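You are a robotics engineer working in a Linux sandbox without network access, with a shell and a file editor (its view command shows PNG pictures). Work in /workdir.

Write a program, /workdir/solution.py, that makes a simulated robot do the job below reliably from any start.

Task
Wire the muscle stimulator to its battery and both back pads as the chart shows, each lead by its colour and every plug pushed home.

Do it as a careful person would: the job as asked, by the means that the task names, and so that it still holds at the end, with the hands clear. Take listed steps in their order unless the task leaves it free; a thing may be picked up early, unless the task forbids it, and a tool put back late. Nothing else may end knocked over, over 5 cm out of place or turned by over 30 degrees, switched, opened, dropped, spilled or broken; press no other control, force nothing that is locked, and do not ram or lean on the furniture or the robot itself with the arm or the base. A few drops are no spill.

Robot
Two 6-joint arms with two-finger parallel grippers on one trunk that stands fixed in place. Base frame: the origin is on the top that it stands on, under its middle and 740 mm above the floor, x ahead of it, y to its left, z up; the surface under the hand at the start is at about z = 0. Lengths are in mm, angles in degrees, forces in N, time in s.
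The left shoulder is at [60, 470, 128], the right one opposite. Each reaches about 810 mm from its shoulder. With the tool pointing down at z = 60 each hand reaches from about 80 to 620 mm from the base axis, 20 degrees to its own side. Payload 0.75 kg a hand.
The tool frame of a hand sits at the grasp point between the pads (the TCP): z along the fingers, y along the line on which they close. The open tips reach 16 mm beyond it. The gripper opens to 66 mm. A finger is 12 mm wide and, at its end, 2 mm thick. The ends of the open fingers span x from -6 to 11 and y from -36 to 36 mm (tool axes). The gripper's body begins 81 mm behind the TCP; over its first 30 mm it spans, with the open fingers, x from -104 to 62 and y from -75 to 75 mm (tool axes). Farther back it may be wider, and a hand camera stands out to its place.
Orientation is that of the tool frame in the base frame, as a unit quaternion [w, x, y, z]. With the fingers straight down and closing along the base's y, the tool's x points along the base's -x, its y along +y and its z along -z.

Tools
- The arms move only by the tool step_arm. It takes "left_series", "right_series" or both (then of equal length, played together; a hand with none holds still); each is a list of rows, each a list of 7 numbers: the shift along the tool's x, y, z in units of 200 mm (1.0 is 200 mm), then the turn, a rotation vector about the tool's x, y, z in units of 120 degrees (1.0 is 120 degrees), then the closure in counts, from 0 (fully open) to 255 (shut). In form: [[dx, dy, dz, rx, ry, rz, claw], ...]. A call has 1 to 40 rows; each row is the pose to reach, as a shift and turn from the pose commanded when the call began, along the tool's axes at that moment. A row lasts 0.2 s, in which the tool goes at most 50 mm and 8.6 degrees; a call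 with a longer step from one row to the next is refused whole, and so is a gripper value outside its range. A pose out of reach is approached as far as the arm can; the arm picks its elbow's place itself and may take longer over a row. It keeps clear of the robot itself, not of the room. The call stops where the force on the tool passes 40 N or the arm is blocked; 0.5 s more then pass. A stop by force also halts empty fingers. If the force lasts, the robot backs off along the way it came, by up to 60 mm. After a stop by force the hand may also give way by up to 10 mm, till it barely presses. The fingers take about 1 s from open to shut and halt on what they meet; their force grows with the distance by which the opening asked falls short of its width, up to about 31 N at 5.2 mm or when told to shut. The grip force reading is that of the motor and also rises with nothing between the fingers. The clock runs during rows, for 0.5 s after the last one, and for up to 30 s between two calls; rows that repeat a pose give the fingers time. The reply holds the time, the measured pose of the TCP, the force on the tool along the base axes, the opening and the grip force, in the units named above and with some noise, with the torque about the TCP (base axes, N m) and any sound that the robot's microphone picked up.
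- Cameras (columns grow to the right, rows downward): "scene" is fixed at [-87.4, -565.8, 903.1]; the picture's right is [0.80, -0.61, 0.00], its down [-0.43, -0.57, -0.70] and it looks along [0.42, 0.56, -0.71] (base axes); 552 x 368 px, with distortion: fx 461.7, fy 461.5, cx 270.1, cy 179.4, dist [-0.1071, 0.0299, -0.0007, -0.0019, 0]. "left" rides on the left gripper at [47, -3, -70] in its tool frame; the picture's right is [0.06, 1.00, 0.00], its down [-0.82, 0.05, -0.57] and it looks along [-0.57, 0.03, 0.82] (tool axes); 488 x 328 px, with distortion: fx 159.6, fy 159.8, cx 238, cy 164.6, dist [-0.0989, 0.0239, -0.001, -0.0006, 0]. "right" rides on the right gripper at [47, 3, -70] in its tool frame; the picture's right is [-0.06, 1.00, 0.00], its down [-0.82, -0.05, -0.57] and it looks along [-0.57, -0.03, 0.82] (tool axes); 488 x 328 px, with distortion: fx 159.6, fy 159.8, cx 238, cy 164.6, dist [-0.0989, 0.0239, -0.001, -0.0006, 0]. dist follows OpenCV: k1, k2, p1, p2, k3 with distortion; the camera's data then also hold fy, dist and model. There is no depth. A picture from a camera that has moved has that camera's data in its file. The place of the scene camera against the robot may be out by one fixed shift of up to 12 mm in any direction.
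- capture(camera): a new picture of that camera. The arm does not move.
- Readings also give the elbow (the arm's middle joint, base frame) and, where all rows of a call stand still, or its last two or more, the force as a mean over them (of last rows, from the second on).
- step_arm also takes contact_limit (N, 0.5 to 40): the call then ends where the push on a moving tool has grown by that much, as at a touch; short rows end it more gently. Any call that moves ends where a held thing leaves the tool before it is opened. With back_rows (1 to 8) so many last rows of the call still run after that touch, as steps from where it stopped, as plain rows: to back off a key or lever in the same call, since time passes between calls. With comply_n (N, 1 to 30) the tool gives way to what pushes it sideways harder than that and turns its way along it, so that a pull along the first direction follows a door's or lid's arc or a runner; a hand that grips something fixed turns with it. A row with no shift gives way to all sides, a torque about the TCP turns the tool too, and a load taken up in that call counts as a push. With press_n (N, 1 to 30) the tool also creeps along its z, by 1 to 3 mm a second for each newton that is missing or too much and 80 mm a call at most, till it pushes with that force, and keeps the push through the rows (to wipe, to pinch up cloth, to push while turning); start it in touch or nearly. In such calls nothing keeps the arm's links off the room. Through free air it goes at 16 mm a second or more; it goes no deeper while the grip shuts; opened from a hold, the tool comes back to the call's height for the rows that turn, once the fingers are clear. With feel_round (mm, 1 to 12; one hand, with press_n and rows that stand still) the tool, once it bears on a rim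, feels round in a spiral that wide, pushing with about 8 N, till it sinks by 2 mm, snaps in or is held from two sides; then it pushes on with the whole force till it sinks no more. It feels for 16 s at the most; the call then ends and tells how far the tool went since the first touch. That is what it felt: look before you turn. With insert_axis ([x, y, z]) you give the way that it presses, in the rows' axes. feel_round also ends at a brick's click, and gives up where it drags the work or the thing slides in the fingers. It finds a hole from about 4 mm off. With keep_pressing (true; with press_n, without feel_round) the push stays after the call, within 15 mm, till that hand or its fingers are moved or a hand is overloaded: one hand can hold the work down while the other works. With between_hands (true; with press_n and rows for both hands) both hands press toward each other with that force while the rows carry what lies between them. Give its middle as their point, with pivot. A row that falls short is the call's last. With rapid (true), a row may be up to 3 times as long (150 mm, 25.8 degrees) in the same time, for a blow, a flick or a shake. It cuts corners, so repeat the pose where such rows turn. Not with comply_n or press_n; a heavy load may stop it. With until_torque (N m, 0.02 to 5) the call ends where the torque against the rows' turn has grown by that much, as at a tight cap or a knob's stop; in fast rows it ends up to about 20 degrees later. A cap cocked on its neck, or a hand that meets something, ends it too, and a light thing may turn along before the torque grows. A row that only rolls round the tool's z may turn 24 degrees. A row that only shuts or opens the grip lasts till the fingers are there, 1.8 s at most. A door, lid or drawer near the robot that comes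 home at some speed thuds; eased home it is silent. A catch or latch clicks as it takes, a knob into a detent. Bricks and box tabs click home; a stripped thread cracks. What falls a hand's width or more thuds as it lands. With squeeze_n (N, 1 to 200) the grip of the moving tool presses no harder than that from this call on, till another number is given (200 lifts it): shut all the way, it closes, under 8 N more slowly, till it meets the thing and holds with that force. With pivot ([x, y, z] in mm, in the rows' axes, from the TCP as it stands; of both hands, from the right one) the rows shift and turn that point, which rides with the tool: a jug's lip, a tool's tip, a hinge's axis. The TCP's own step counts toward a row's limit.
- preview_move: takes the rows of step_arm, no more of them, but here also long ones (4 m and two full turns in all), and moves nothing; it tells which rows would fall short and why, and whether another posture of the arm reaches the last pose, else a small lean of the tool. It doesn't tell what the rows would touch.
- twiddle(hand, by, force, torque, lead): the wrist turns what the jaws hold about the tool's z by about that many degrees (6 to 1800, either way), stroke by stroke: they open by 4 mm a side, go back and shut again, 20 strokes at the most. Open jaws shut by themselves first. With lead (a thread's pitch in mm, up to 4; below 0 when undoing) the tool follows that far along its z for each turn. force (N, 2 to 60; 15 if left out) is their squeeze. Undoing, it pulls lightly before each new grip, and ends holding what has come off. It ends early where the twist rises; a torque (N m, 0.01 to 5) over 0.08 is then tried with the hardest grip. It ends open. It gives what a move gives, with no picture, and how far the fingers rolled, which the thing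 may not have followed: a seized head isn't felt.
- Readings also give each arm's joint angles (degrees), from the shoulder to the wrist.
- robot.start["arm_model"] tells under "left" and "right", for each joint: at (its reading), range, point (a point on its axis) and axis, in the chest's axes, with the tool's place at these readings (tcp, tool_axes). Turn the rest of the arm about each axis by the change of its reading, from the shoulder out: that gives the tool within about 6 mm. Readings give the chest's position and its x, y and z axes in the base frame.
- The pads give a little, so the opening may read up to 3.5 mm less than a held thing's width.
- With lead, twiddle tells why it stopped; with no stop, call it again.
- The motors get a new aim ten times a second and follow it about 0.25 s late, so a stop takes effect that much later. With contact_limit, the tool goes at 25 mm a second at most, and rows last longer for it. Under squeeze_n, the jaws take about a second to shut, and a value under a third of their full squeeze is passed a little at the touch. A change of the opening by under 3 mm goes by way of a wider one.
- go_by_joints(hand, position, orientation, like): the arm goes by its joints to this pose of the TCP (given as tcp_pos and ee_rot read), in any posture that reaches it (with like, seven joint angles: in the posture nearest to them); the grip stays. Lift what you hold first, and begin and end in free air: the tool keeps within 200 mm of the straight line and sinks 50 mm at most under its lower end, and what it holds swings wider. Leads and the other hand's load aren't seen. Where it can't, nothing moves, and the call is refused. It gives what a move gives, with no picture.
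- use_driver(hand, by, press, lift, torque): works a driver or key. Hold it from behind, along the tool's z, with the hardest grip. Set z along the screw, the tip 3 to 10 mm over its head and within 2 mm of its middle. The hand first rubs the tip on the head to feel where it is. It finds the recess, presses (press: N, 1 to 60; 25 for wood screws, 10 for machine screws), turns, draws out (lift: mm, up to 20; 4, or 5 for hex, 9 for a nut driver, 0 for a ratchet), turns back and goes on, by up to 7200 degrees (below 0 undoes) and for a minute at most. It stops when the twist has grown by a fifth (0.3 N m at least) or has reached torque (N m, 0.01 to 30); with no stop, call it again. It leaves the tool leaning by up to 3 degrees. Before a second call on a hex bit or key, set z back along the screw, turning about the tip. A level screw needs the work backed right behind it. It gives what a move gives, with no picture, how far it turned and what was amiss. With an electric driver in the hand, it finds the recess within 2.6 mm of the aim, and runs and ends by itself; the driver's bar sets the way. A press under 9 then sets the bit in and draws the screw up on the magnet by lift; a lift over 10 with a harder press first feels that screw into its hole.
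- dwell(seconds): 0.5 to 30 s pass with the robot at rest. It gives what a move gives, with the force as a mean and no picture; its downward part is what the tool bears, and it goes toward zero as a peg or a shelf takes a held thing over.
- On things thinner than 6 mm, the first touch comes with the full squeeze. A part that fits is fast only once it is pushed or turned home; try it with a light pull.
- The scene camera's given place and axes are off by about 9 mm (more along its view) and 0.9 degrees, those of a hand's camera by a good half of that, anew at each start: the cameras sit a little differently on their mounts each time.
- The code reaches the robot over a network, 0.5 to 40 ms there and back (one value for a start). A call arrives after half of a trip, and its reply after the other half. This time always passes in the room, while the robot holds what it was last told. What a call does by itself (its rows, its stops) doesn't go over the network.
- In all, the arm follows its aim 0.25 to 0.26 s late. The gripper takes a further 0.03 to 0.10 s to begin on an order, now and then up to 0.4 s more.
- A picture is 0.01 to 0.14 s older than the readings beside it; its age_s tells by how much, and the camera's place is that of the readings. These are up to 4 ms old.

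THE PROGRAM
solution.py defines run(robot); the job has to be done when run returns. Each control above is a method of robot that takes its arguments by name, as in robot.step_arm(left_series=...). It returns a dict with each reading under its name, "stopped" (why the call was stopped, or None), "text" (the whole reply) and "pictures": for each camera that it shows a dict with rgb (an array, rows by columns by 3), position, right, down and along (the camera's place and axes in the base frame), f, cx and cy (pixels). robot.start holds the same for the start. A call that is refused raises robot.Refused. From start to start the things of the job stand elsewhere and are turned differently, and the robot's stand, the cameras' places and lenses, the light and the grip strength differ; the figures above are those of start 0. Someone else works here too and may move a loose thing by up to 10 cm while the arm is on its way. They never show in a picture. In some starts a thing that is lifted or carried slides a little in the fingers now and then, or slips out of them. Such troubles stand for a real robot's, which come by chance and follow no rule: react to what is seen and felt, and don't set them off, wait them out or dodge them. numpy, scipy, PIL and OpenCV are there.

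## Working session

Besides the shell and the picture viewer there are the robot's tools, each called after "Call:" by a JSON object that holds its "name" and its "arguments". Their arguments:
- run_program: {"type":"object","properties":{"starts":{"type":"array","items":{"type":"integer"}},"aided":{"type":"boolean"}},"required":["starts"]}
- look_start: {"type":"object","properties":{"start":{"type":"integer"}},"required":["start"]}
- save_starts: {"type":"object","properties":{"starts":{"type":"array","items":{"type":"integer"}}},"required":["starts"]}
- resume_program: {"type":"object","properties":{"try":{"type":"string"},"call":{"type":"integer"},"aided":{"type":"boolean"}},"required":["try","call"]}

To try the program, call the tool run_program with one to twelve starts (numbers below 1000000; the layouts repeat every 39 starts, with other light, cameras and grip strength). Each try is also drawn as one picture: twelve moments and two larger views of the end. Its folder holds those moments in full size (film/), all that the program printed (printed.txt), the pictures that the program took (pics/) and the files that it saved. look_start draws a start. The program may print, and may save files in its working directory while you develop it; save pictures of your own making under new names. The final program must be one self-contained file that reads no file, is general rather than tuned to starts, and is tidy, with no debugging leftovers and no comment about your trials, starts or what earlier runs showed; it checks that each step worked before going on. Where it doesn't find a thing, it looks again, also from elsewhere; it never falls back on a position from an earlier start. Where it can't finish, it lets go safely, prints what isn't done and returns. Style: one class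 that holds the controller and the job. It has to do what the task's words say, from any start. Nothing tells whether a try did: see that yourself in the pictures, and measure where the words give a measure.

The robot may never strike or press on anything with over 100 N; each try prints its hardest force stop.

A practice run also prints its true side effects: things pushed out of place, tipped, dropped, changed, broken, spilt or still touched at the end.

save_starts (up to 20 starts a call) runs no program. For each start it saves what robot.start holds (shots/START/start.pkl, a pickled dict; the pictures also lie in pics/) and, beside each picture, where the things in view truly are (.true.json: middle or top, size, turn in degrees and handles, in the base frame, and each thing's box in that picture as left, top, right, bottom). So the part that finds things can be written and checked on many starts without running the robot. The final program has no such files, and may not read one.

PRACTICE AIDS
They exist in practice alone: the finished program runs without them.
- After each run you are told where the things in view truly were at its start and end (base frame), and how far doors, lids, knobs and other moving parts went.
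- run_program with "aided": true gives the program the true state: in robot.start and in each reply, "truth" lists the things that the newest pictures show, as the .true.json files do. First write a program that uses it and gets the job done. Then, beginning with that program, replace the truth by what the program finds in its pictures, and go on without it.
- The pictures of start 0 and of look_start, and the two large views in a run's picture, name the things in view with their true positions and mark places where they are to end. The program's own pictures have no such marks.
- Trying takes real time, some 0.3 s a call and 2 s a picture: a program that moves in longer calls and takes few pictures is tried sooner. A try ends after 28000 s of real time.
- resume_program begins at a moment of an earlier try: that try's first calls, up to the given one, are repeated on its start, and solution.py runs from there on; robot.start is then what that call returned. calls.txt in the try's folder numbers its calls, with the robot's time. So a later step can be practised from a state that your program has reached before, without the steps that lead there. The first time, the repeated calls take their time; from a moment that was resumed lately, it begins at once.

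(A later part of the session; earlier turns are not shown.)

```bash
cd /workdir; cat src/d_see.py
```

```text
    # ------------------------------------------------------------------ the cameras

    def told_camera(self, picture):
        return self.pose(picture["position"], self.frame(picture["right"], picture["down"], picture["along"]))

    @staticmethod
    def make_lens(picture):
        focus = np.array([picture["f"], picture.get("fy", picture["f"])])
        centre = np.array([picture["cx"], picture["cy"]]) - 0.5
        distortion = np.array(picture.get("dist", np.zeros(5)), float)
        rows, columns = picture["rgb"].shape[:2]
        pixels = np.dstack(np.meshgrid(np.arange(columns), np.arange(rows))).astype(float)
        matrix = np.array([[focus[0], 0, centre[0]], [0, focus[1], centre[1]], [0, 0, 1]])
        flat = cv2.undistortPointsIter(pixels.reshape(-1, 1, 2), matrix, distortion, None, None, (3, 40, 1e-6))
        rays = np.dstack([flat.reshape(rows, columns, 2), np.ones((rows, columns))])
        return Record(focus=focus, centre=centre, distortion=distortion, rays=rays, size=np.array([columns, rows]))

    def project(self, lens, camera, points):
        local = self.within(camera, points)
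        depth = np.maximum(local[..., 2], 0.3 * np.hypot(local[..., 0], local[..., 1]) + 1e-6)
        x, y = local[..., 0] / depth, local[..., 1] / depth
        k1, k2, p1, p2, k3 = lens.distortion
        r2 = x * x + y * y
        scale = 1 + r2 * (k1 + r2 * (k2 + r2 * k3))
        return np.stack([x * scale + 2 * p1 * x * y + p2 * (r2 + 2 * x * x),
                         y * scale + p1 * (r2 + 2 * y * y) + 2 * p2 * x * y], -1) * lens.focus + lens.centre

    @staticmethod
    def sample(image, pixels):
        if image.ndim == 3:
            return np.stack([Wiring.sample(image[..., k], pixels) for k in range(image.shape[2])], -1)
        return map_coordinates(image, [pixels[..., 1], pixels[..., 0]], order=1, mode="nearest")

    def camera(self, view):
        arm = view.arm
        return self.forward(arm, view.angles + arm.offset + view.drift) @ self.mount(arm)

    def pixels(self, view, points):
        return self.project(view.arm.lens, self.camera(view), points)

    def at_height(self, view, pixels, height):
        """Where the rays through these pixels meet a level plane."""
        camera = self.camera(view)
        rays = self.sample(view.arm.lens.rays, np.asarray(pixels, float)) @ camera[:3, :3].T
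        return camera[:3, 3] + rays * (height - camera[2, 3]) / np.minimum(rays[..., 2:], -1e-3)

    def flatten(self, view, image, points):
        """The image as it falls on a grid of points."""
        return cv2.remap(image, self.pixels(view, points).astype(np.float32), None, cv2.INTER_LINEAR)

    def look(self, arm):
        rgb = self.robot.capture(camera=arm.side)["pictures"][arm.side]["rgb"].astype(np.float32)
        return Record(arm=arm, rgb=rgb, grey=rgb @ np.float32([0.3, 0.59, 0.11]), width=self.width(arm),
                      angles=self.read_angles(arm), drift=arm.drift.copy(), seen=[])

    def finger_outline(self, arm, mount):
        """Pixels along the edges of the open fingers, and the outward normals there."""
        part = np.linspace(0, 1, 8)[None, :, None]
        points = FINGER_EDGES[:, :1] * (1 - part) + FINGER_EDGES[:, 1:] * part + [0, FULL_OPENING / 2, 0]
        pixels = self.project(arm.lens, mount, np.stack([points * [1, -1, 1], points[:, ::-1]]))
        along = np.gradient(pixels, axis=2)
        normals = along[..., ::-1] * [1, -1] / np.linalg.norm(along, axis=-1, keepdims=True)
        return pixels.reshape(-1, 2), normals.reshape(-1, 2)

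    def calibrate_mount(self, arm, views):
        """Finds how the camera sits from the open fingers, which stand still in all its pictures."""
        mean = np.mean([view.grey for view in views], axis=0)
        level = np.log(mean + 10)

        def contrast(shift):
            pixels, normals = self.finger_outline(arm, self.shifted(arm.told_mount, shift))
            return np.tanh(3 * (self.sample(level, pixels + 4 * normals)
                                - self.sample(level, pixels - 4 * normals))).mean()

        coarse = max(itertools.product(np.arange(-15, 16, 3.0), repeat=3), key=contrast)
        arm.mount_error[:3] = max(np.add(coarse, list(itertools.product(range(-2, 3), repeat=3))), key=contrast)
        for reach in (4.0, 2.5, 1.5):
            pixels, normals = self.finger_outline(arm, self.mount(arm))
            line = pixels[:, None] + np.arange(-reach, reach + 0.01, 0.1)[:, None] * normals[:, None]
            across = 0.7 * normals[:, None]
            rise = gaussian_filter1d(self.sample(mean, line + across) - self.sample(mean, line - across), 3)
            edge, clear = line[np.arange(len(line)), rise.argmax(1)], rise.max(1) > 6

            def errors():
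                return ((self.finger_outline(arm, self.mount(arm))[0] - edge) * normals).sum(1) * clear / 0.3

            self.fit([(arm.mount_error, 0, [6] * 3 + [0.5 * DEG] * 3)], [(errors, [arm.mount_error])])
        return np.mean(clear & (np.abs(errors()) < 3))

    # ------------------------------------------------------------------ devices and chart

    @staticmethod
    def stamp(shapes, size, half):
        """A picture of (shape, shift to the right) pairs, each of that height, on a blank."""
        half = np.array(half) * STAMP_SCALE
        rows, columns = np.indices(2 * half[::-1] + 1)
        image = np.zeros(rows.shape, np.uint8)
        for shape, shift in shapes:
            x, y, unit = columns - half[0], rows - half[1], size * STAMP_SCALE / 14
            if shape in GLYPHS:
                strokes = [np.reshape(stroke, (-1, 2)) * [unit, -unit] + half + [shift * STAMP_SCALE, 0]
                           for stroke in GLYPHS[shape]]
                cv2.polylines(image, [np.int32(np.round(16 * stroke)) for stroke in strokes],
                              False, 255, int(2.4 * unit), cv2.LINE_AA, 4)
            else:
                distance = np.hypot(x, y) if shape == "dot" else np.maximum(abs(x), abs(y))
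                image = np.uint8(255 * np.clip(7 * unit + 0.5 - distance, 0, 1))
        return image.astype(np.float32) / 255

    def make_marks(self):
        """The holes, labels and squares by which devices and chart are located."""
        marks = []

        def add(owner, socket, kind, at, ink, shapes, size, half):
            marks.append(Record(owner=owner, socket=socket, kind=kind, at=np.array([*at, 0.0]),
                                half=np.array(half), image=ink * self.stamp(shapes, size, half)))

        for socket, (owner, along, across) in SOCKETS.items():
            ink, row = -1 if owner == "stimulator" else 1, SOCKET_HEIGHT + LABEL_RISE
            add(owner, socket, "hole", (along, SOCKET_HEIGHT), -1, [("dot", 0)],
                4.6 if socket in GLYPHS else 6.2, (7, 7))
            if socket in GLYPHS:
                add(owner, socket, "label", (along, row), ink, [(socket, 0)], 13, (11, 9))
                add("chart", socket, "label", (across, CHART_LABEL_ROW), ink, [(socket, 0)], 24, (15, 18))
        for middle in OUT_LETTERS.values():
            add("battery", "OUT", "label", (middle, SOCKET_HEIGHT + LABEL_RISE), 1,
                [(letter, along - middle) for letter, along in OUT_LETTERS.items()], 12, (10, 9))
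        for at in CHART_SQUARES:
            add("chart", None, "square", at, -1, [("square", 0)], 21, (15, 16))
        return marks

    def face(self, owner, place=None):
        """The frame of a thing's front: x to the right, y up it, z out of it.

        A place is (x, y, heading) of the middle of the front's lower edge.
        """
        x, y, heading = self.places[owner] if place is None else place
        lean, foot = (CHART_LEAN, CHART_FOOT) if owner == "chart" else (0.0, TABLE)
        ahead = np.array([np.cos(heading), np.sin(heading), 0])
        up, out = np.cos(lean) * UP + np.sin(lean) * ahead, np.sin(lean) * UP - np.cos(lean) * ahead
        return self.pose([x, y, foot], np.column_stack([[ahead[1], -ahead[0], 0], up, out]))

    def socket_place(self, socket):
        """The middle of a socket's mouth, and the direction into it."""
        owner, along, _ = SOCKETS[socket]
        face = self.face(owner)
        return self.apply(face, [along, SOCKET_HEIGHT, 0]), -face[:3, 2]

    def match_mark(self, view, camera, mark, reach):
        """The pixel of a mark within reach of where it is expected, or None."""
        face, fine = self.face(mark.owner), 4
        steps = [(0, 0, 0), (.5, 0, 0), (0, .5, 0), (-.5, 0, 0), (0, -.5, 0)]
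        around = self.project(view.arm.lens, camera, self.apply(face, mark.at + steps))
        affine = (around[1:3] - around[3:]).T
        half = np.ceil(np.abs(affine) @ mark.half).astype(int)
        low = np.round(around[0]).astype(int) - half - reach
        high = low + 2 * (half + reach) + 1
        if (low.min() < 0 or (high > view.arm.lens.size).any()
                or np.linalg.svd(affine, compute_uv=False)[1] * mark.half.min() < 2.6):
            return None
        scale = fine * affine @ np.diag([1, -1]) / STAMP_SCALE

        def draw(image, shift, blur):
            origin = fine * (half + shift) + (fine - 1) / 2 - scale @ mark.half * STAMP_SCALE
            large = cv2.warpAffine(image, np.column_stack([scale, origin]), (fine * (2 * half + 1)).tolist())
            return cv2.resize(cv2.GaussianBlur(large, (0, 0), blur * fine), None,
                              fx=1 / fine, fy=1 / fine, interpolation=cv2.INTER_AREA)

        region = np.s_[low[1]:high[1], low[0]:high[0]]
        window = view.rgb[region].min(2) if mark.kind == "square" else view.grey[region]
        shift = np.zeros(2)
        inside = draw(np.ones_like(mark.image), shift, 0.1) > 0.5
        model = draw(mark.image, shift, 0.6)
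        scores = cv2.matchTemplate(window, model, cv2.TM_CCOEFF_NORMED, mask=inside.astype(np.float32))
        _, best, _, (column, row) = cv2.minMaxLoc(np.nan_to_num(scores, posinf=0, neginf=0))
        if best < 0.7:
            return None
        values = window[row:row + len(model), column:column + model.shape[1]][inside]
        for _ in range(3):
            down, right = np.gradient(model)
            basis = np.column_stack([model[inside], -right[inside], -down[inside],
                                     np.ones(len(values)), *np.nonzero(inside)])
            weights = np.linalg.lstsq(basis, values, rcond=None)[0]
            if weights[0] < 14:
                return None
            shift += 0.85 * np.clip(weights[1:3] / weights[0], -0.7, 0.7)
            model = draw(mark.image, shift, 0.6)
        if np.std(values - basis @ weights) > 0.52 * weights[0] * model[inside].std():
            return None
        return low + half + [column, row] + shift

    def match_marks(self, view, reach, owners=None):
        camera = self.camera(view)
        marks = [mark for mark in self.marks if mark.owner in (owners or self.places)
                 and not (mark.kind == "hole" and mark.socket in self.filled)]
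        found = [(mark, self.match_mark(view, camera, mark, reach)) for mark in marks]
        view.seen = [(mark, pixel) for mark, pixel in found if pixel is not None]

    def search_marks(self, view, groups, owner, distances, rows, span):
        """Seeks groups of marks on upright fronts at any of these distances.

        Gives (score, [(mark, pixel), ...], the owner's rough place) for each group's best match.
        """
        step = 2.0 if owner == "chart" else 1.0
        middle = self.camera(view)[1, 3]
        across, up = np.meshgrid(np.arange(-span, span, step), np.arange(rows[1], rows[0], -step))
        grid = np.dstack([across, up, 0 * up])
        faces = [self.face(owner, (distance, middle, 0.0)) for distance in distances]
        flats = [self.flatten(view, view.grey, self.apply(face, grid)) for face in faces]
        ripple = np.float32(np.indices(up.shape).sum(0) % 2) * 8
        results = []
        for group in groups:
            low = np.min([mark.at[:2] - mark.half for mark in group], axis=0)
            high = np.max([mark.at[:2] + mark.half for mark in group], axis=0)
            model = np.zeros(np.int32((high - low)[::-1] * STAMP_SCALE) + 2, np.float32)
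            for mark in group:
                column, row = np.int32(STAMP_SCALE * (np.abs(mark.at[:2] - [low[0], high[1]]) - mark.half))
                model[row:row + len(mark.image), column:column + mark.image.shape[1]] = mark.image
            stride = int(step * STAMP_SCALE)
            model = cv2.GaussianBlur(model, (0, 0), stride)[::stride, ::stride]
            peaks = [cv2.minMaxLoc(cv2.matchTemplate(flat + ripple, model, cv2.TM_CCOEFF_NORMED)) for flat in flats]
            best = int(np.argmax([peak[1] for peak in peaks]))
            column, row = peaks[best][3]
            origin = grid[row, column] - [low[0], high[1], 0]
            pixels = self.pixels(view, self.apply(faces[best], [origin + mark.at for mark in group]))
            place = np.r_[self.apply(faces[best], origin * [1, 0, 0])[:2], 0.0]
            results.append((peaks[best][1], list(zip(group, pixels)), place))
        return results

    def search_devices(self, view):
        """Recognises sockets anywhere in a picture; gives the rough places of their devices."""
        groups = [[mark for mark in self.marks if mark.socket == socket and mark.owner != "chart"
                   and not (mark.kind == "hole" and socket in self.filled)]
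                  for socket in SOCKETS if socket != "POWER"]
        back = self.camera(view)[0, 3]
        distances = back + np.geomspace(max(300 - back, 70), max(460 - back, 120), 7)
        view.seen, rough = [], []
        for score, pairs, place in sorted(self.search_marks(view, groups, "battery", distances, (0, 115), 240),
                                          key=lambda result: -result[0]):
            taken = any(np.linalg.norm(pixel - other) < 6 for _, pixel in pairs for _, other in view.seen)
            if score > (0.78 if len(pairs) > 1 else 0.86) and not taken:
                view.seen += pairs
                rough.append((pairs[0][0].owner, place))
        return rough

    def search_chart(self, view):
        group = [mark for mark in self.marks if mark.owner == "chart" and mark.socket in ("1", "2", "3", "4")]
        score, pairs, place = self.search_marks(view, [group], "chart", (470, 510, 550, 590), (170, 290), 330)[0]
        view.seen += pairs if score > 0.75 else []
        return [("chart", place)] if score > 0.75 else []

    def mark_errors(self, view):
        faces = {owner: self.face(owner) for owner in {mark.owner for mark, _ in view.seen}}
        points = [self.apply(faces[mark.owner], mark.at) for mark, _ in view.seen]
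        return self.pixels(view, points) - [pixel for _, pixel in view.seen]

    def adjust(self, views, unknowns, spread, rounds=5):
        """Fits the unknowns, and each view's drift, to the marks seen in the views."""
        views = [view for view in views if view.seen]
        terms = [(lambda view=view: self.mark_errors(view).ravel() / spread,
                  [view.drift, view.arm.offset, view.arm.mount_error,
                   *(self.places[owner] for owner in {mark.owner for mark, _ in view.seen})]) for view in views]
        self.fit(unknowns + [(view.drift, 0, 0.15 * DEG) for view in views], terms, rounds)

    def calibrate(self, views):
        """Finds the joints' offsets and the places of devices and chart from these pictures."""
        def adopt(sightings):
            for owner in {owner for owner, _ in sightings}:
                self.places[owner] = np.median([place for name, place in sightings if name == owner], axis=0)

        def refine(spread):
            places = [(place, place.copy() * [1, 1, 0], [50, 50, 0.2]) for place in self.places.values()]
            self.adjust(views, of_arms + places, spread)

        of_arms = [(arm.offset, 0, np.array([1.5, 1.5, 1.5, 4, 4, 4]) * DEG) for arm in self.arms]
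        of_arms += [(arm.mount_error, arm.mount_error.copy(), [0.3] * 3 + [0.2 * DEG] * 3) for arm in self.arms]
        adopt([sighting for view in views for sighting in self.search_devices(view)])
        for spread in (8, 2, 0.7):
            refine(spread)
        adopt([sighting for view in views for sighting in self.search_chart(view)])
        refine(1.5)
        for reach, spread in ((5, 0.4), (3, 0.12)):
            for view in views:
                self.match_marks(view, reach)
            refine(spread)
        good = [name for view in views if view.seen for (mark, _), error in zip(view.seen, self.mark_errors(view))
                if np.linalg.norm(error) < 0.5 for name in (mark.owner, view.arm.side)]
        return (all(good.count(owner) >= 3 for owner in [*DEVICES, "chart"])
                and all(good.count(arm.side) >= 25 for arm in self.arms))

    def station(self, arm, x, y, z, heading=0, pitch=0, roll=0):
        """A pose that is given for the left hand, and mirrored for the right."""
        return self.pose([x, arm.sign * y, z], self.attitude(arm.sign * heading, pitch, arm.sign * roll))

    def look_from(self, stations):
        """Pictures by both hands from pairs of stations."""
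        views = []
        for pair in stations:
            self.send([self.plan(arm, [self.station(arm, *values)]) for arm, values in zip(self.arms, pair)], 2)
            views += [self.look(arm) for arm in self.arms]
        return views

    def survey(self):
        """Looks at devices and chart until arms and cameras are calibrated. Gives the pictures."""
        for arm in self.arms:
            self.anchor(arm)
        views = []
        for shift in ((0, 0, 0), (15, 45, 10), (-15, -30, 20)):
            stations = SURVEY_STATIONS + (*shift, 0, 0, 0)
            views += self.look_from(zip(stations, np.roll(stations, 3, axis=0)))
            for arm in self.arms:
                self.calibrate_mount(arm, [view for view in views if view.arm is arm])
            if self.calibrate(views):
                break
        missing = [owner for owner in [*DEVICES, "chart"] if owner not in self.places]
        if missing:
            raise self.Setback(f"the {missing[0]} is not to be seen")
        return views
```

```bash
cd /workdir; cat src/e_plugs.py src/g_job.py
```

```text
    # ------------------------------------------------------------------ seeing the plugs

    @staticmethod
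    def fingers(opening):
        return (FINGER_CORNERS + [0, opening / 2, 0]) * [[[1, 1, 1]], [[1, -1, 1]]]

    def open_pixels(self, view):
        """1 where the fingers leave the view free, else 0."""
        mask = np.ones(view.grey.shape, np.uint8)
        for finger in self.project(view.arm.lens, self.mount(view.arm), self.fingers(view.width)):
            corner = view.arm.lens.size * [finger[:, 0].mean() > view.arm.lens.centre[0], 1]
            cv2.fillConvexPoly(mask, cv2.convexHull(np.int32(np.round([*finger, corner]))), 0)
        return cv2.erode(mask, np.ones((5, 5), np.uint8)).astype(np.float32)

    def on_bench(self, points):
        """Whether points lie on the part of the table between the arms' bases and the devices."""
        x, y = points[..., 0], points[..., 1]
        free = (x > 50) & (x < self.places["chart"][0] - 100) & (np.hypot(x - 30, abs(y) - 470) > 110)
        for owner, (half_width, _, _) in DEVICES.items():
            local = self.within(self.face(owner), points)
            free &= (local[..., 2] > 4) | (abs(local[..., 0]) > half_width + 4)
        return free

    def table_grid(self, view, height, step):
        """Points at that height round the camera, and which of them show the bench."""
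        camera = self.camera(view)
        reach = 1.6 * (camera[2, 3] - height)
        x, y = np.mgrid[max(camera[0, 3] - reach, 40):min(camera[0, 3] + reach, 480):step,
                        camera[1, 3] - reach:camera[1, 3] + reach:step]
        grid = np.dstack([x, y, np.full_like(x, height)])
        near = np.hypot(x - camera[0, 3], y - camera[1, 3]) < reach
        return grid, near & self.on_bench(grid) & (self.flatten(view, view.open, grid) > 0.99)

    def read_tints(self, view):
        """Gives each pixel its share, from 0 to 1, of each lead's colour."""
        view.open = self.open_pixels(view)
        level = np.log(cv2.GaussianBlur(view.rgb, (0, 0), 0.6) + 6)
        grid, shown = self.table_grid(view, TABLE, 6.0)
        samples = self.flatten(view, level, grid)[shown] if shown.sum() > 60 else level[view.open > 0]
        view.level = level = level - np.median(samples, axis=0)
        tint = level[..., [0, 2]] - level[..., 1:2]
        view.shares = {}
        for colour, own in TINTS.items():
            size = np.hypot(*own)
            along, across = tint @ own / size, abs(tint @ [-own[1], own[0]]) / size
            view.shares[colour] = np.float32(np.clip(1.6 * along / size - 0.3, 0, 1)
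                                             * np.clip(2.5 - across / (0.04 + 0.2 * abs(along)), 0, 1))
        disc = cv2.getStructuringElement(cv2.MORPH_ELLIPSE, (9, 9))
        shine = cv2.morphologyEx(level.min(2), cv2.MORPH_TOPHAT, disc) > 0.15
        shine &= level.max(2) > 0.2
        for share in view.shares.values():
            share[shine] = cv2.morphologyEx(share, cv2.MORPH_CLOSE, disc)[shine]
        coloured = cv2.dilate(np.linalg.norm(tint - TINTS["black"], axis=2), np.ones((3, 3), np.uint8))
        view.shares["black"] = np.float32(
            np.clip((level[..., 0] - 1.22 * level[..., 2] - 0.1) / 0.22, 0, 1)
            * np.clip(0.6 - level[..., 2] / 0.3, 0, 1) * np.clip((0.6 - coloured) / 0.15, 0, 1))

    def plug_pose(self, state):
        """The pose of a plug from its (x, y, z, heading, rise)."""
        return self.pose(state[:3], self.turn(UP * state[3]) @ self.turn([0, -state[4], 0]))

    def outline_depth(self, lens, camera, pose, pixels):
        """How many pixels deep each pixel lies within the outline of each part of a plug."""
        depths = []
        for points in PLUG_PARTS:
            part = self.project(lens, camera, self.apply(pose, points))
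            hull = part[cv2.convexHull(np.float32(part), returnPoints=False).ravel()]
            along = np.roll(hull, -1, 0) - hull
            normals = along[:, ::-1] * [-1, 1] / (np.linalg.norm(along, axis=1, keepdims=True) + 1e-9)
            depths.append((normals @ pixels.T - (hull * normals).sum(1, keepdims=True)).min(0))
        return np.array(depths)

    def fit_outline(self, view, colour, place, guesses, spread):
        """Fits a plug's outline to a colour, from the best of these states; place(state) is its pose.

        Gives the state, and a score that is 1 for a plug that is seen whole and alone.
        """
        lens, camera, share = view.arm.lens, self.camera(view), view.shares[colour]
        scale = lens.focus[0] / max(self.within(camera, place(guesses[0])[:3, 3])[2], 30)

        def surroundings(states, margin, stride):
            corners = np.vstack([self.project(lens, camera, self.apply(place(state), np.vstack(PLUG_PARTS)))
                                 for state in states])
            low = np.clip(corners.min(0) - margin, 0, lens.size).astype(int)
            high = np.clip(corners.max(0) + margin, 0, lens.size).astype(int)
            pixels = np.mgrid[low[0]:high[0]:stride, low[1]:high[1]:stride].reshape(2, -1).T
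            pixels = pixels[view.open[pixels[:, 1], pixels[:, 0]] > 0]
            return pixels, share[pixels[:, 1], pixels[:, 0]]

        def errors(state, blur):
            depth = self.outline_depth(lens, camera, place(state), pixels).max(0)
            return (strength[0] * (1 + np.tanh((depth - 0.1) / blur)) / 2 - values) / 0.3

        strength, stride = np.ones(1), max(int(1.5 * scale), 1)
        pixels, values = surroundings(guesses, 3, stride)
        start = np.array(min(guesses, key=lambda guess: np.square(errors(guess, 1 + scale)).sum()), float)
        state = start.copy()
        for blur, stride in ((1 + scale, stride), (1.1, 1)):
            pixels, values = surroundings([state], 3 + 2 * blur, stride)
            self.fit([(state, start, spread), (strength, 1, 0.3)],
                     [(lambda: errors(state, blur), [state, strength])], 4)
        depths = self.outline_depth(lens, camera, place(state), pixels)
        front, back = self.project(lens, camera, self.apply(place(state), [(10, 0, 0), (-10, 0, 0)]))
        aside = abs((pixels - back) @ ((front - back)[::-1] * [1, -1]))
        barrel, outer = depths[0] > 1, depths.max(0)
        tail, rim = (depths[0] < -1) & (outer > 0.5), (outer < -1.5) & (outer > -4)
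        if barrel.sum() < 200 * scale ** 2 or tail.sum() < 3 or rim.sum() < 20:
            return state, 0.0
        middle = aside < 0.5 * aside[barrel].max()
        nose = rim & middle & ((pixels - front) @ (front - back) > 0)
        disc = cv2.getStructuringElement(cv2.MORPH_ELLIPSE, (2 * int(4.5 * scale + 0.5) + 1,) * 2)
        bulk = 0.3 * values + 0.7 * cv2.morphologyEx(share, cv2.MORPH_OPEN, disc)[pixels[:, 1], pixels[:, 0]]
        spill = max(1.8 * bulk[rim].mean(), bulk[nose].sum() / (nose.sum() + 1))
        return state, 0.8 * values[barrel & ~middle].mean() + 0.2 * values[tail].mean() - spill

    def fit_lying(self, view, colour, near, headings):
        guesses = [[*(near[:2] + along * self.ahead(heading)[:2]), TABLE + PLUG_RADIUS, heading, 0]
                   for heading in headings for along in (0, 6, -6)]
        state, score = self.fit_outline(view, colour, self.plug_pose, guesses, [10, 10, 0.05, 0.5, 0.002])
        plug = Record(colour=colour, place=state[:3], heading=state[3], radius=PLUG_RADIUS, behind=0,
                      range=np.linalg.norm(state[:3] - self.camera(view)[:3, 3]))
        plug.handles = self.trace_cable(view, plug) if score > 0.3 else []
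        astray = not self.places["right pad"][1] - 160 < state[1] < self.places["left pad"][1] + 200
        plug.score = score - 0.25 * astray - 0.03 * (5 - sum(30 < spot.behind < 55 for spot in plug.handles))
        for spot in (plug, *plug.handles):
            spot.crowding = self.crowding(view, spot) if plug.range < CLOSE_RANGE else 0
        return plug

    def find_plugs(self, view, colours):
        """The loose plugs of these colours that a picture shows on the table."""
        self.read_tints(view)
        grid, shown = self.table_grid(view, TABLE + PLUG_RADIUS, 2.0)
        pixels = self.pixels(view, grid).astype(np.float32)
        plugs = []
        for colour in colours:
            flat = cv2.remap(view.shares[colour] * view.open, pixels, None, cv2.INTER_LINEAR)
            thick = cv2.GaussianBlur(flat, (0, 0), 2.5) - 0.8 * cv2.GaussianBlur(flat, (0, 0), 12)
            peaks = shown & (thick > 0.35) & (thick == cv2.dilate(thick, np.ones((17, 17), np.uint8)))
            found = []
            for middle in grid[peaks][np.argsort(-thick[peaks])[:4]]:
                plug = self.fit_lying(view, colour, middle, np.arange(-170, 180, 20) * DEG)
                if plug.score < 0.75:
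                    turned = self.fit_lying(view, colour, plug.place, plug.heading + np.arange(160, 201, 10) * DEG)
                    plug = max(plug, turned, key=lambda fit: fit.score)
                if plug.score > 0.36 and all(np.linalg.norm(plug.place - other.place) > 15 for other in found):
                    found.append(plug)
            plugs += found
        return plugs

    def trace_cable(self, view, plug):
        """The spots by which a lying plug can be taken if its barrel is not free: its pin and its cable."""
        def spot(behind):
            return Record(colour=plug.colour, place=place, heading=heading, radius=CABLE_RADIUS, behind=behind)

        share = view.shares[plug.colour] * view.open
        place, heading = plug.place + 25 * self.ahead(plug.heading), plug.heading
        spots, place = [spot(-25)], plug.place - 21 * self.ahead(heading)
        for behind in range(26, 90, 5):
            bends = np.arange(-24, 25, 3) * DEG * min((behind - 21) / 15, 1)
            rays = [[place - length * self.ahead(heading + bend) for length in range(3, 15, 2)] for bend in bends]
            seen = self.flatten(view, share, np.array(rays)).mean(1) - 0.5 * abs(bends)
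            heading += bends[seen.argmax()]
            place = np.r_[(place - 5 * self.ahead(heading))[:2], max(place[2] - 1.5, TABLE + CABLE_RADIUS)]
            spots += [spot(behind)] if seen.max() > 0.3 else []
        return spots

    def crowding(self, view, spot):
        """How much stray cable lies on and beside a spot where fingers would close; 0 for none."""
        along, across = np.meshgrid(np.linspace(-7 - 0.7 * spot.radius, 3 + spot.radius, 20),
                                    np.linspace(-1, 1, 27) * max(spot.radius + 5, 9))
        points = self.apply(self.plug_pose([*spot.place, spot.heading, 0]), np.dstack([along, across, 0 * along]))
        seen = {colour: self.flatten(view, share * view.open, points) > 0.5 for colour, share in view.shares.items()}
        coloured = np.uint8(np.any([mask for colour, mask in seen.items() if colour != "black"], axis=0))
        light = self.flatten(view, view.level.max(2), points)
        # A blurred edge passes for black, and that of yellow for green too.
        seen["black"] &= (light < -0.2) & (cv2.dilate(coloured, np.ones((9, 9), np.uint8)) == 0)
        seen["green"] &= cv2.dilate(np.uint8(seen["yellow"]), np.ones((9, 9), np.uint8)) == 0
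        if spot.behind == 0:
            seen["black"] |= (light < np.median(light, axis=1, keepdims=True) - 0.5) & (np.hypot(along, across) < 7)
        seen[spot.colour] &= (abs(across) > spot.radius + 3) & (spot.behind >= 0)
        stray = np.any(list(seen.values()), axis=0)
        beside = max((stray & (side * across > spot.radius + 1)).any(0).mean() for side in (1, -1))
        return 10 * stray[(abs(across) < 7) & (abs(across) > 3.5 * (spot.behind < 0))].mean() + beside

    def snags(self, view):
        """Where, round the lifted fingertips, another lead looks as thick as if it hung there."""
        self.read_tints(view)
        x, y = np.mgrid[-14:24:0.6, -14:14:0.6]
        pixels = self.project(view.arm.lens, self.mount(view.arm), np.dstack([x, y, 8 + 0 * x]))
        disc = cv2.getStructuringElement(cv2.MORPH_ELLIPSE, (5, 5))
        return np.any([self.sample(cv2.morphologyEx(share * view.open, cv2.MORPH_OPEN, disc), pixels) > 0.5
                       for colour, share in view.shares.items() if colour != view.arm.held.colour], axis=0)

    def grip(self, state):
        """A held plug's pose in the tool frame."""
        return self.pose(0, self.attitude()) @ self.plug_pose(state)

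    def fit_grip(self, view, expected):
        """The state of the plug in the fingers, found by its edges, and how clear these are."""
        level = cv2.GaussianBlur(view.rgb, (0, 0), 0.6) / 100
        # The plug may lie farther forward, nearer to the camera, or with its pin higher.
        modes = np.array([[1, 0, 0, 0, 0], [-0.5, 0, 0.87, 0, 0], [0, 0, 0, 0, DEG]])
        changes = np.array(list(itertools.product(np.arange(-12, 12, 0.6), [0], range(-24, 25, 4))))
        for scale in (1, 1, 1, 0.5, 0.25, 0):
            edges = [self.apply(self.grip(state), PLUG_EDGES) for state in expected + changes @ modes]
            pixels = self.project(view.arm.lens, self.mount(view.arm), edges)
            along = np.gradient(pixels, axis=2)
            along *= 0.8 / np.linalg.norm(along, axis=-1, keepdims=True)
            steps = [np.linalg.norm(self.sample(level, pixels + step) - self.sample(level, pixels - step), axis=-1)
                     for step in (along[..., ::-1] * [1, -1], along)]
            scores = (np.sqrt(steps[0] + 0.01) - np.sqrt(steps[1] + 0.01)).mean((1, 2))
            best = np.argmax(scores - np.log1p(np.abs(changes) / [3, 3, 6]) @ [0.02, 0.05, 0.025])
            change = changes[best]
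            changes = change + scale * np.array(list(itertools.product((-1, 0, 1), repeat=3))) * [0.4, 1.5, 2]
        return expected + change @ modes, scores[best]

    # ------------------------------------------------------------------ the job

    def read_chart(self, views):
        """The colour of the wire that the chart draws to each socket."""
        sums = np.zeros((len(SOCKETS), len(TINTS)))
        points = self.apply(self.face("chart"), [[(across, row, 0) for row in CHART_WIRE_ROWS]
                                                 for _, _, across in SOCKETS.values()])
        for view in views:
            self.read_tints(view)
            sums += np.transpose([self.flatten(view, view.shares[colour] * view.open, points).mean(1)
                                  for colour in TINTS])
        choice = linear_sum_assignment(np.repeat(sums, 2, axis=1), maximize=True)[1]
        return {socket: list(TINTS)[column // 2] for socket, column in zip(SOCKETS, choice)}

    def note_plugs(self, view, colours):
        """Updates the list of loose plugs from a picture, and gives those that it shows."""
        found = self.find_plugs(view, colours)
        eye = self.camera(view)[:3, 3]
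        for socket in self.filled:
            seated = self.seat(socket)[:3, 3]
            behind = eye + (seated - eye) * (TABLE + PLUG_RADIUS - eye[2]) / (seated[2] - eye[2])
            found = [plug for plug in found
                     if plug.colour != self.wiring[socket] or np.linalg.norm(plug.place - behind) > 30]
        for plug in found:
            same = [other for other in self.plugs
                    if other.colour == plug.colour and np.linalg.norm(other.place - plug.place) < 30]
            if all(self.merit(plug) > self.merit(other) - 0.1 or plug.range < 180 for other in same):
                self.plugs = [other for other in self.plugs if not any(other is twin for twin in same)] + [plug]
        return found

    @staticmethod
    def merit(plug):
        return plug.score - plug.range / 1500

    def empty_sockets(self, colour):
        return [socket for socket in SOCKETS if self.wiring[socket] == colour and socket not in self.filled]

    def loose_plugs(self, colour):
        """The likeliest sightings of a lead's loose plugs, from left to right."""
        plugs = sorted((plug for plug in self.plugs if plug.colour == colour), key=self.merit, reverse=True)
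        return sorted(plugs[:len(self.empty_sockets(colour))], key=lambda plug: -plug.place[1])

    def scan(self, colours):
        """Looks over the table with both hands until the loose plugs of these colours are seen well."""
        for arm in self.arms:
            arm.opening = FULL_OPENING
            self.park(arm)
        self.scans += 1
        shift = np.array([0, 25, -15, 20, 0]) * (self.scans % 3 - 1)
        for pair in zip(SCAN_STATIONS + shift, np.roll(SCAN_STATIONS, 3, axis=0) + shift):
            for view in self.look_from([pair]):
                self.note_plugs(view, [colour for colour in TINTS if self.empty_sockets(colour)])
            if all(sum(plug.score > 0.7 for plug in self.loose_plugs(colour)) == len(self.empty_sockets(colour))
                   for colour in colours):
                return

    def refresh_devices(self, view, owner):
        """Updates the devices' places from a picture. True if this one was seen well."""
        for wide in (False, True):
            if wide:
                sightings = [place for name, place in self.search_devices(view) if name == owner]
                view.seen = [(mark, pixel) for mark, pixel in view.seen if mark.owner == owner]
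                if not sightings:
                    return False
            before, place = self.places[owner].copy(), self.places[owner]
            for reach, spread in ((0 if wide else 8, 2), (4, 0.5), (3, 0.15)):
                if reach:
                    self.match_marks(view, reach, [owner, "chart"])
                self.adjust([view], [(place, before, [40, 40, 0.2] if wide else [5, 5, 0.05])], spread)
            errors = self.mark_errors(view) if view.seen else []
            if sum(mark.owner == owner and np.linalg.norm(error) < 0.6
                   for (mark, _), error in zip(view.seen, errors)) >= 2:
                return True
            place[:] = before
        return False

    def find_device(self, arm, socket):
        """Measures the place of a socket's device anew."""
        owner, along, _ = SOCKETS[socket]
        beside = 26 * (np.sign(along) or arm.sign)
        for station in ((70, beside, 125, 28), (120, beside, 140, 45), (170, 50, 170, 45), (200, -60, 170, 45)):
            if self.refresh_devices(self.look_at(arm, self.socket_place(socket)[0], *station), owner):
                return
        raise self.Setback(f"the {owner} is not to be seen")

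    def plug_gap(self, view, socket):
        """How far the plug in a socket stands out of its home, or None if none is seen there."""
        self.read_tints(view)
        seat = self.seat(socket)
        state, score = self.fit_outline(view, self.wiring[socket], lambda state: seat @ self.plug_pose(state),
                                        [[-gap, 0, 0, 0, 0] for gap in (0, 4, 8)], [4, 1.5, 0.1, DEG, 0.2 * DEG])
        return -state[0] if score > 0.3 and abs(state[1]) < 4 and abs(state[0]) < 15 else None

    def inspect(self, arm, socket):
        """Looks at a filled socket, from other sides if need be; gives its plug's gap, or None if it is empty."""
        arm.opening = FULL_OPENING
        hole = next(mark for mark in self.marks if mark.socket == socket and mark.kind == "hole")
        for station in ((50, 0, 125, 25), (70, 30 * arm.sign, 130, 35), (130, -25, 140, 40)):
            view = self.look_at(arm, self.socket_place(socket)[0], *station)
            if self.refresh_devices(view, SOCKETS[socket][0]):
                gap = self.plug_gap(view, socket)
                if gap is not None or self.match_mark(view, self.camera(view), hole, 3) is not None:
                    return gap
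        return 0.0 if self.snapped else None

    def make_sure(self, arm, socket):
        """Checks that a plug is home, and pushes it on while it is not."""
        for _ in range(3):
            gap, roll = self.inspect(arm, socket), self.roll_for(arm, socket)
            if gap is None:
                self.filled.discard(socket)
                raise self.Setback(f"no {self.wiring[socket]} plug is seen in socket {socket}")
            if gap < (4.5 if self.snapped else 1.5):
                self.home.add(socket)
                return
            if roll is not None:
                self.push_again(arm, socket, roll, gap)
        raise self.Setback(f"the plug in socket {socket} is not home")

    def review(self):
        """Checks all the plugs that are in."""
        self.popped = False
        for socket in SOCKETS:
            if socket in self.filled:
                self.snapped = socket in self.home
                self.home.discard(socket)
                self.attempt(self.make_sure, self.left if self.socket_place(socket)[0][1] > 0 else self.right, socket)

    def plug_for(self, socket):
        """The loose plug that belongs into a socket, or None if it has not been seen."""
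        sockets, plugs = self.empty_sockets(self.wiring[socket]), self.loose_plugs(self.wiring[socket])
        return plugs[min(sockets.index(socket), len(plugs) - 1)] if plugs else None

    def turn_of(self, socket):
        """The lower, the sooner a socket is served, so that finished leads do not come to lie on loose plugs.

        The stimulator's sockets go first, beginning with the lead that lies nearest to it. Of the others,
        those wait from which the cable would hang near another loose plug.
        """
        colour, mouth, plug = self.wiring[socket], self.socket_place(socket)[0], self.plug_for(socket)
        if SOCKETS[socket][0] == "stimulator" or plug is None:
            return plug is None, -self.lanes[colour]
        span = next(self.socket_place(other)[0][1] - mouth[1] for other in SOCKETS
                    if self.wiring[other] == colour and other != socket)
        bulge = max(0.375 * (CABLE_LENGTH - abs(span)), 0.8 * (mouth[0] - 50 - plug.place[0]))
        part = np.linspace(0, 1, 20)
        cable = mouth[:2] + np.column_stack([-50 - bulge * part * (2 - part), 200 * np.sign(span) * part ** 2])
        gaps = [np.linalg.norm(cable - other.place[:2], axis=1).min()
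                for tint in TINTS if tint != colour for other in self.loose_plugs(tint)]
        return True, -min(gaps + [60]) - self.lanes[colour] / 20

    def serve(self, socket):
        """Does one step for a socket: its plug goes in, or to where it can be taken for that."""
        colour = self.wiring[socket]
        if len(self.loose_plugs(colour)) < len(self.empty_sockets(colour)):
            self.scan([colour])
        plug = self.plug_for(socket)
        if plug is None:
            raise self.Setback(f"no loose {colour} plug is to be seen")
        way = self.choose_way(self.handles(self.close_in(plug, socket), socket), socket)
        if way is None or not self.servers(socket):
            raise self.Setback(f"the {colour} plug or socket {socket} is out of reach")
        self.take(way, socket)
        if way.direct:
            self.plug_in(way.arm, socket)
            self.make_sure(way.arm, socket)
        else:
            self.lay_down(way.arm)

    def free_hands(self):
        """After a setback: lays down what is held, and lifts the hands."""
        for arm in self.arms:
            if arm.held and self.width(arm) > 0.6:
                try:
                    self.lay_down(arm)
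                except self.Setback:
                    self.rise(arm)
                    spot = [self.places["chart"][0] - CHART_SETBACK - 150, arm.sign * max(arm.sign * self.tool(arm)[1, 3], 0)]
                    self.move(arm, self.pose([*spot, TRAVEL_HEIGHT], self.attitude()), step=25)
                    self.move(arm, self.pose([*spot, TABLE + 30], self.attitude()), step=12, free=False)
            if arm.held:
                self.let_go(arm)
            self.rise(arm)

    def attempt(self, step, *arguments):
        try:
            step(*arguments)
        except self.Setback as setback:
            print(f"Setback: {setback}.")
            self.free_hands()

    def work(self):
        views = self.survey()
        self.wiring = self.read_chart(views)
        for view in views:
            self.note_plugs(view, TINTS)
        self.scan(TINTS)
        self.lanes = {colour: np.mean([plug.place[0] for plug in self.loose_plugs(colour)] or [0]) for colour in TINTS}
        steps, reviewed, rescanned = dict.fromkeys(SOCKETS, 0), False, False
        while True:
            due = [socket for socket in SOCKETS if socket not in self.filled and steps[socket] < 12]
            if self.popped or not due:
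                if reviewed and not due:
                    break
                self.review()
                reviewed = True
            elif not rescanned and all(SOCKETS[socket][0] != "stimulator" for socket in due):
                self.plugs, rescanned = [], True
                self.scan(TINTS)
            else:
                socket = min(due, key=lambda socket: (steps[socket] // 6, self.turn_of(socket)))
                steps[socket], reviewed = steps[socket] + 1, False
                self.attempt(self.serve, socket)
        for arm in self.arms:
            self.park(arm)
        missing = [f"{self.wiring[socket]} in {socket}" for socket in SOCKETS if socket not in self.home]
        print("Not done: " + ", ".join(missing) if missing else "All ten plugs are home.")
```

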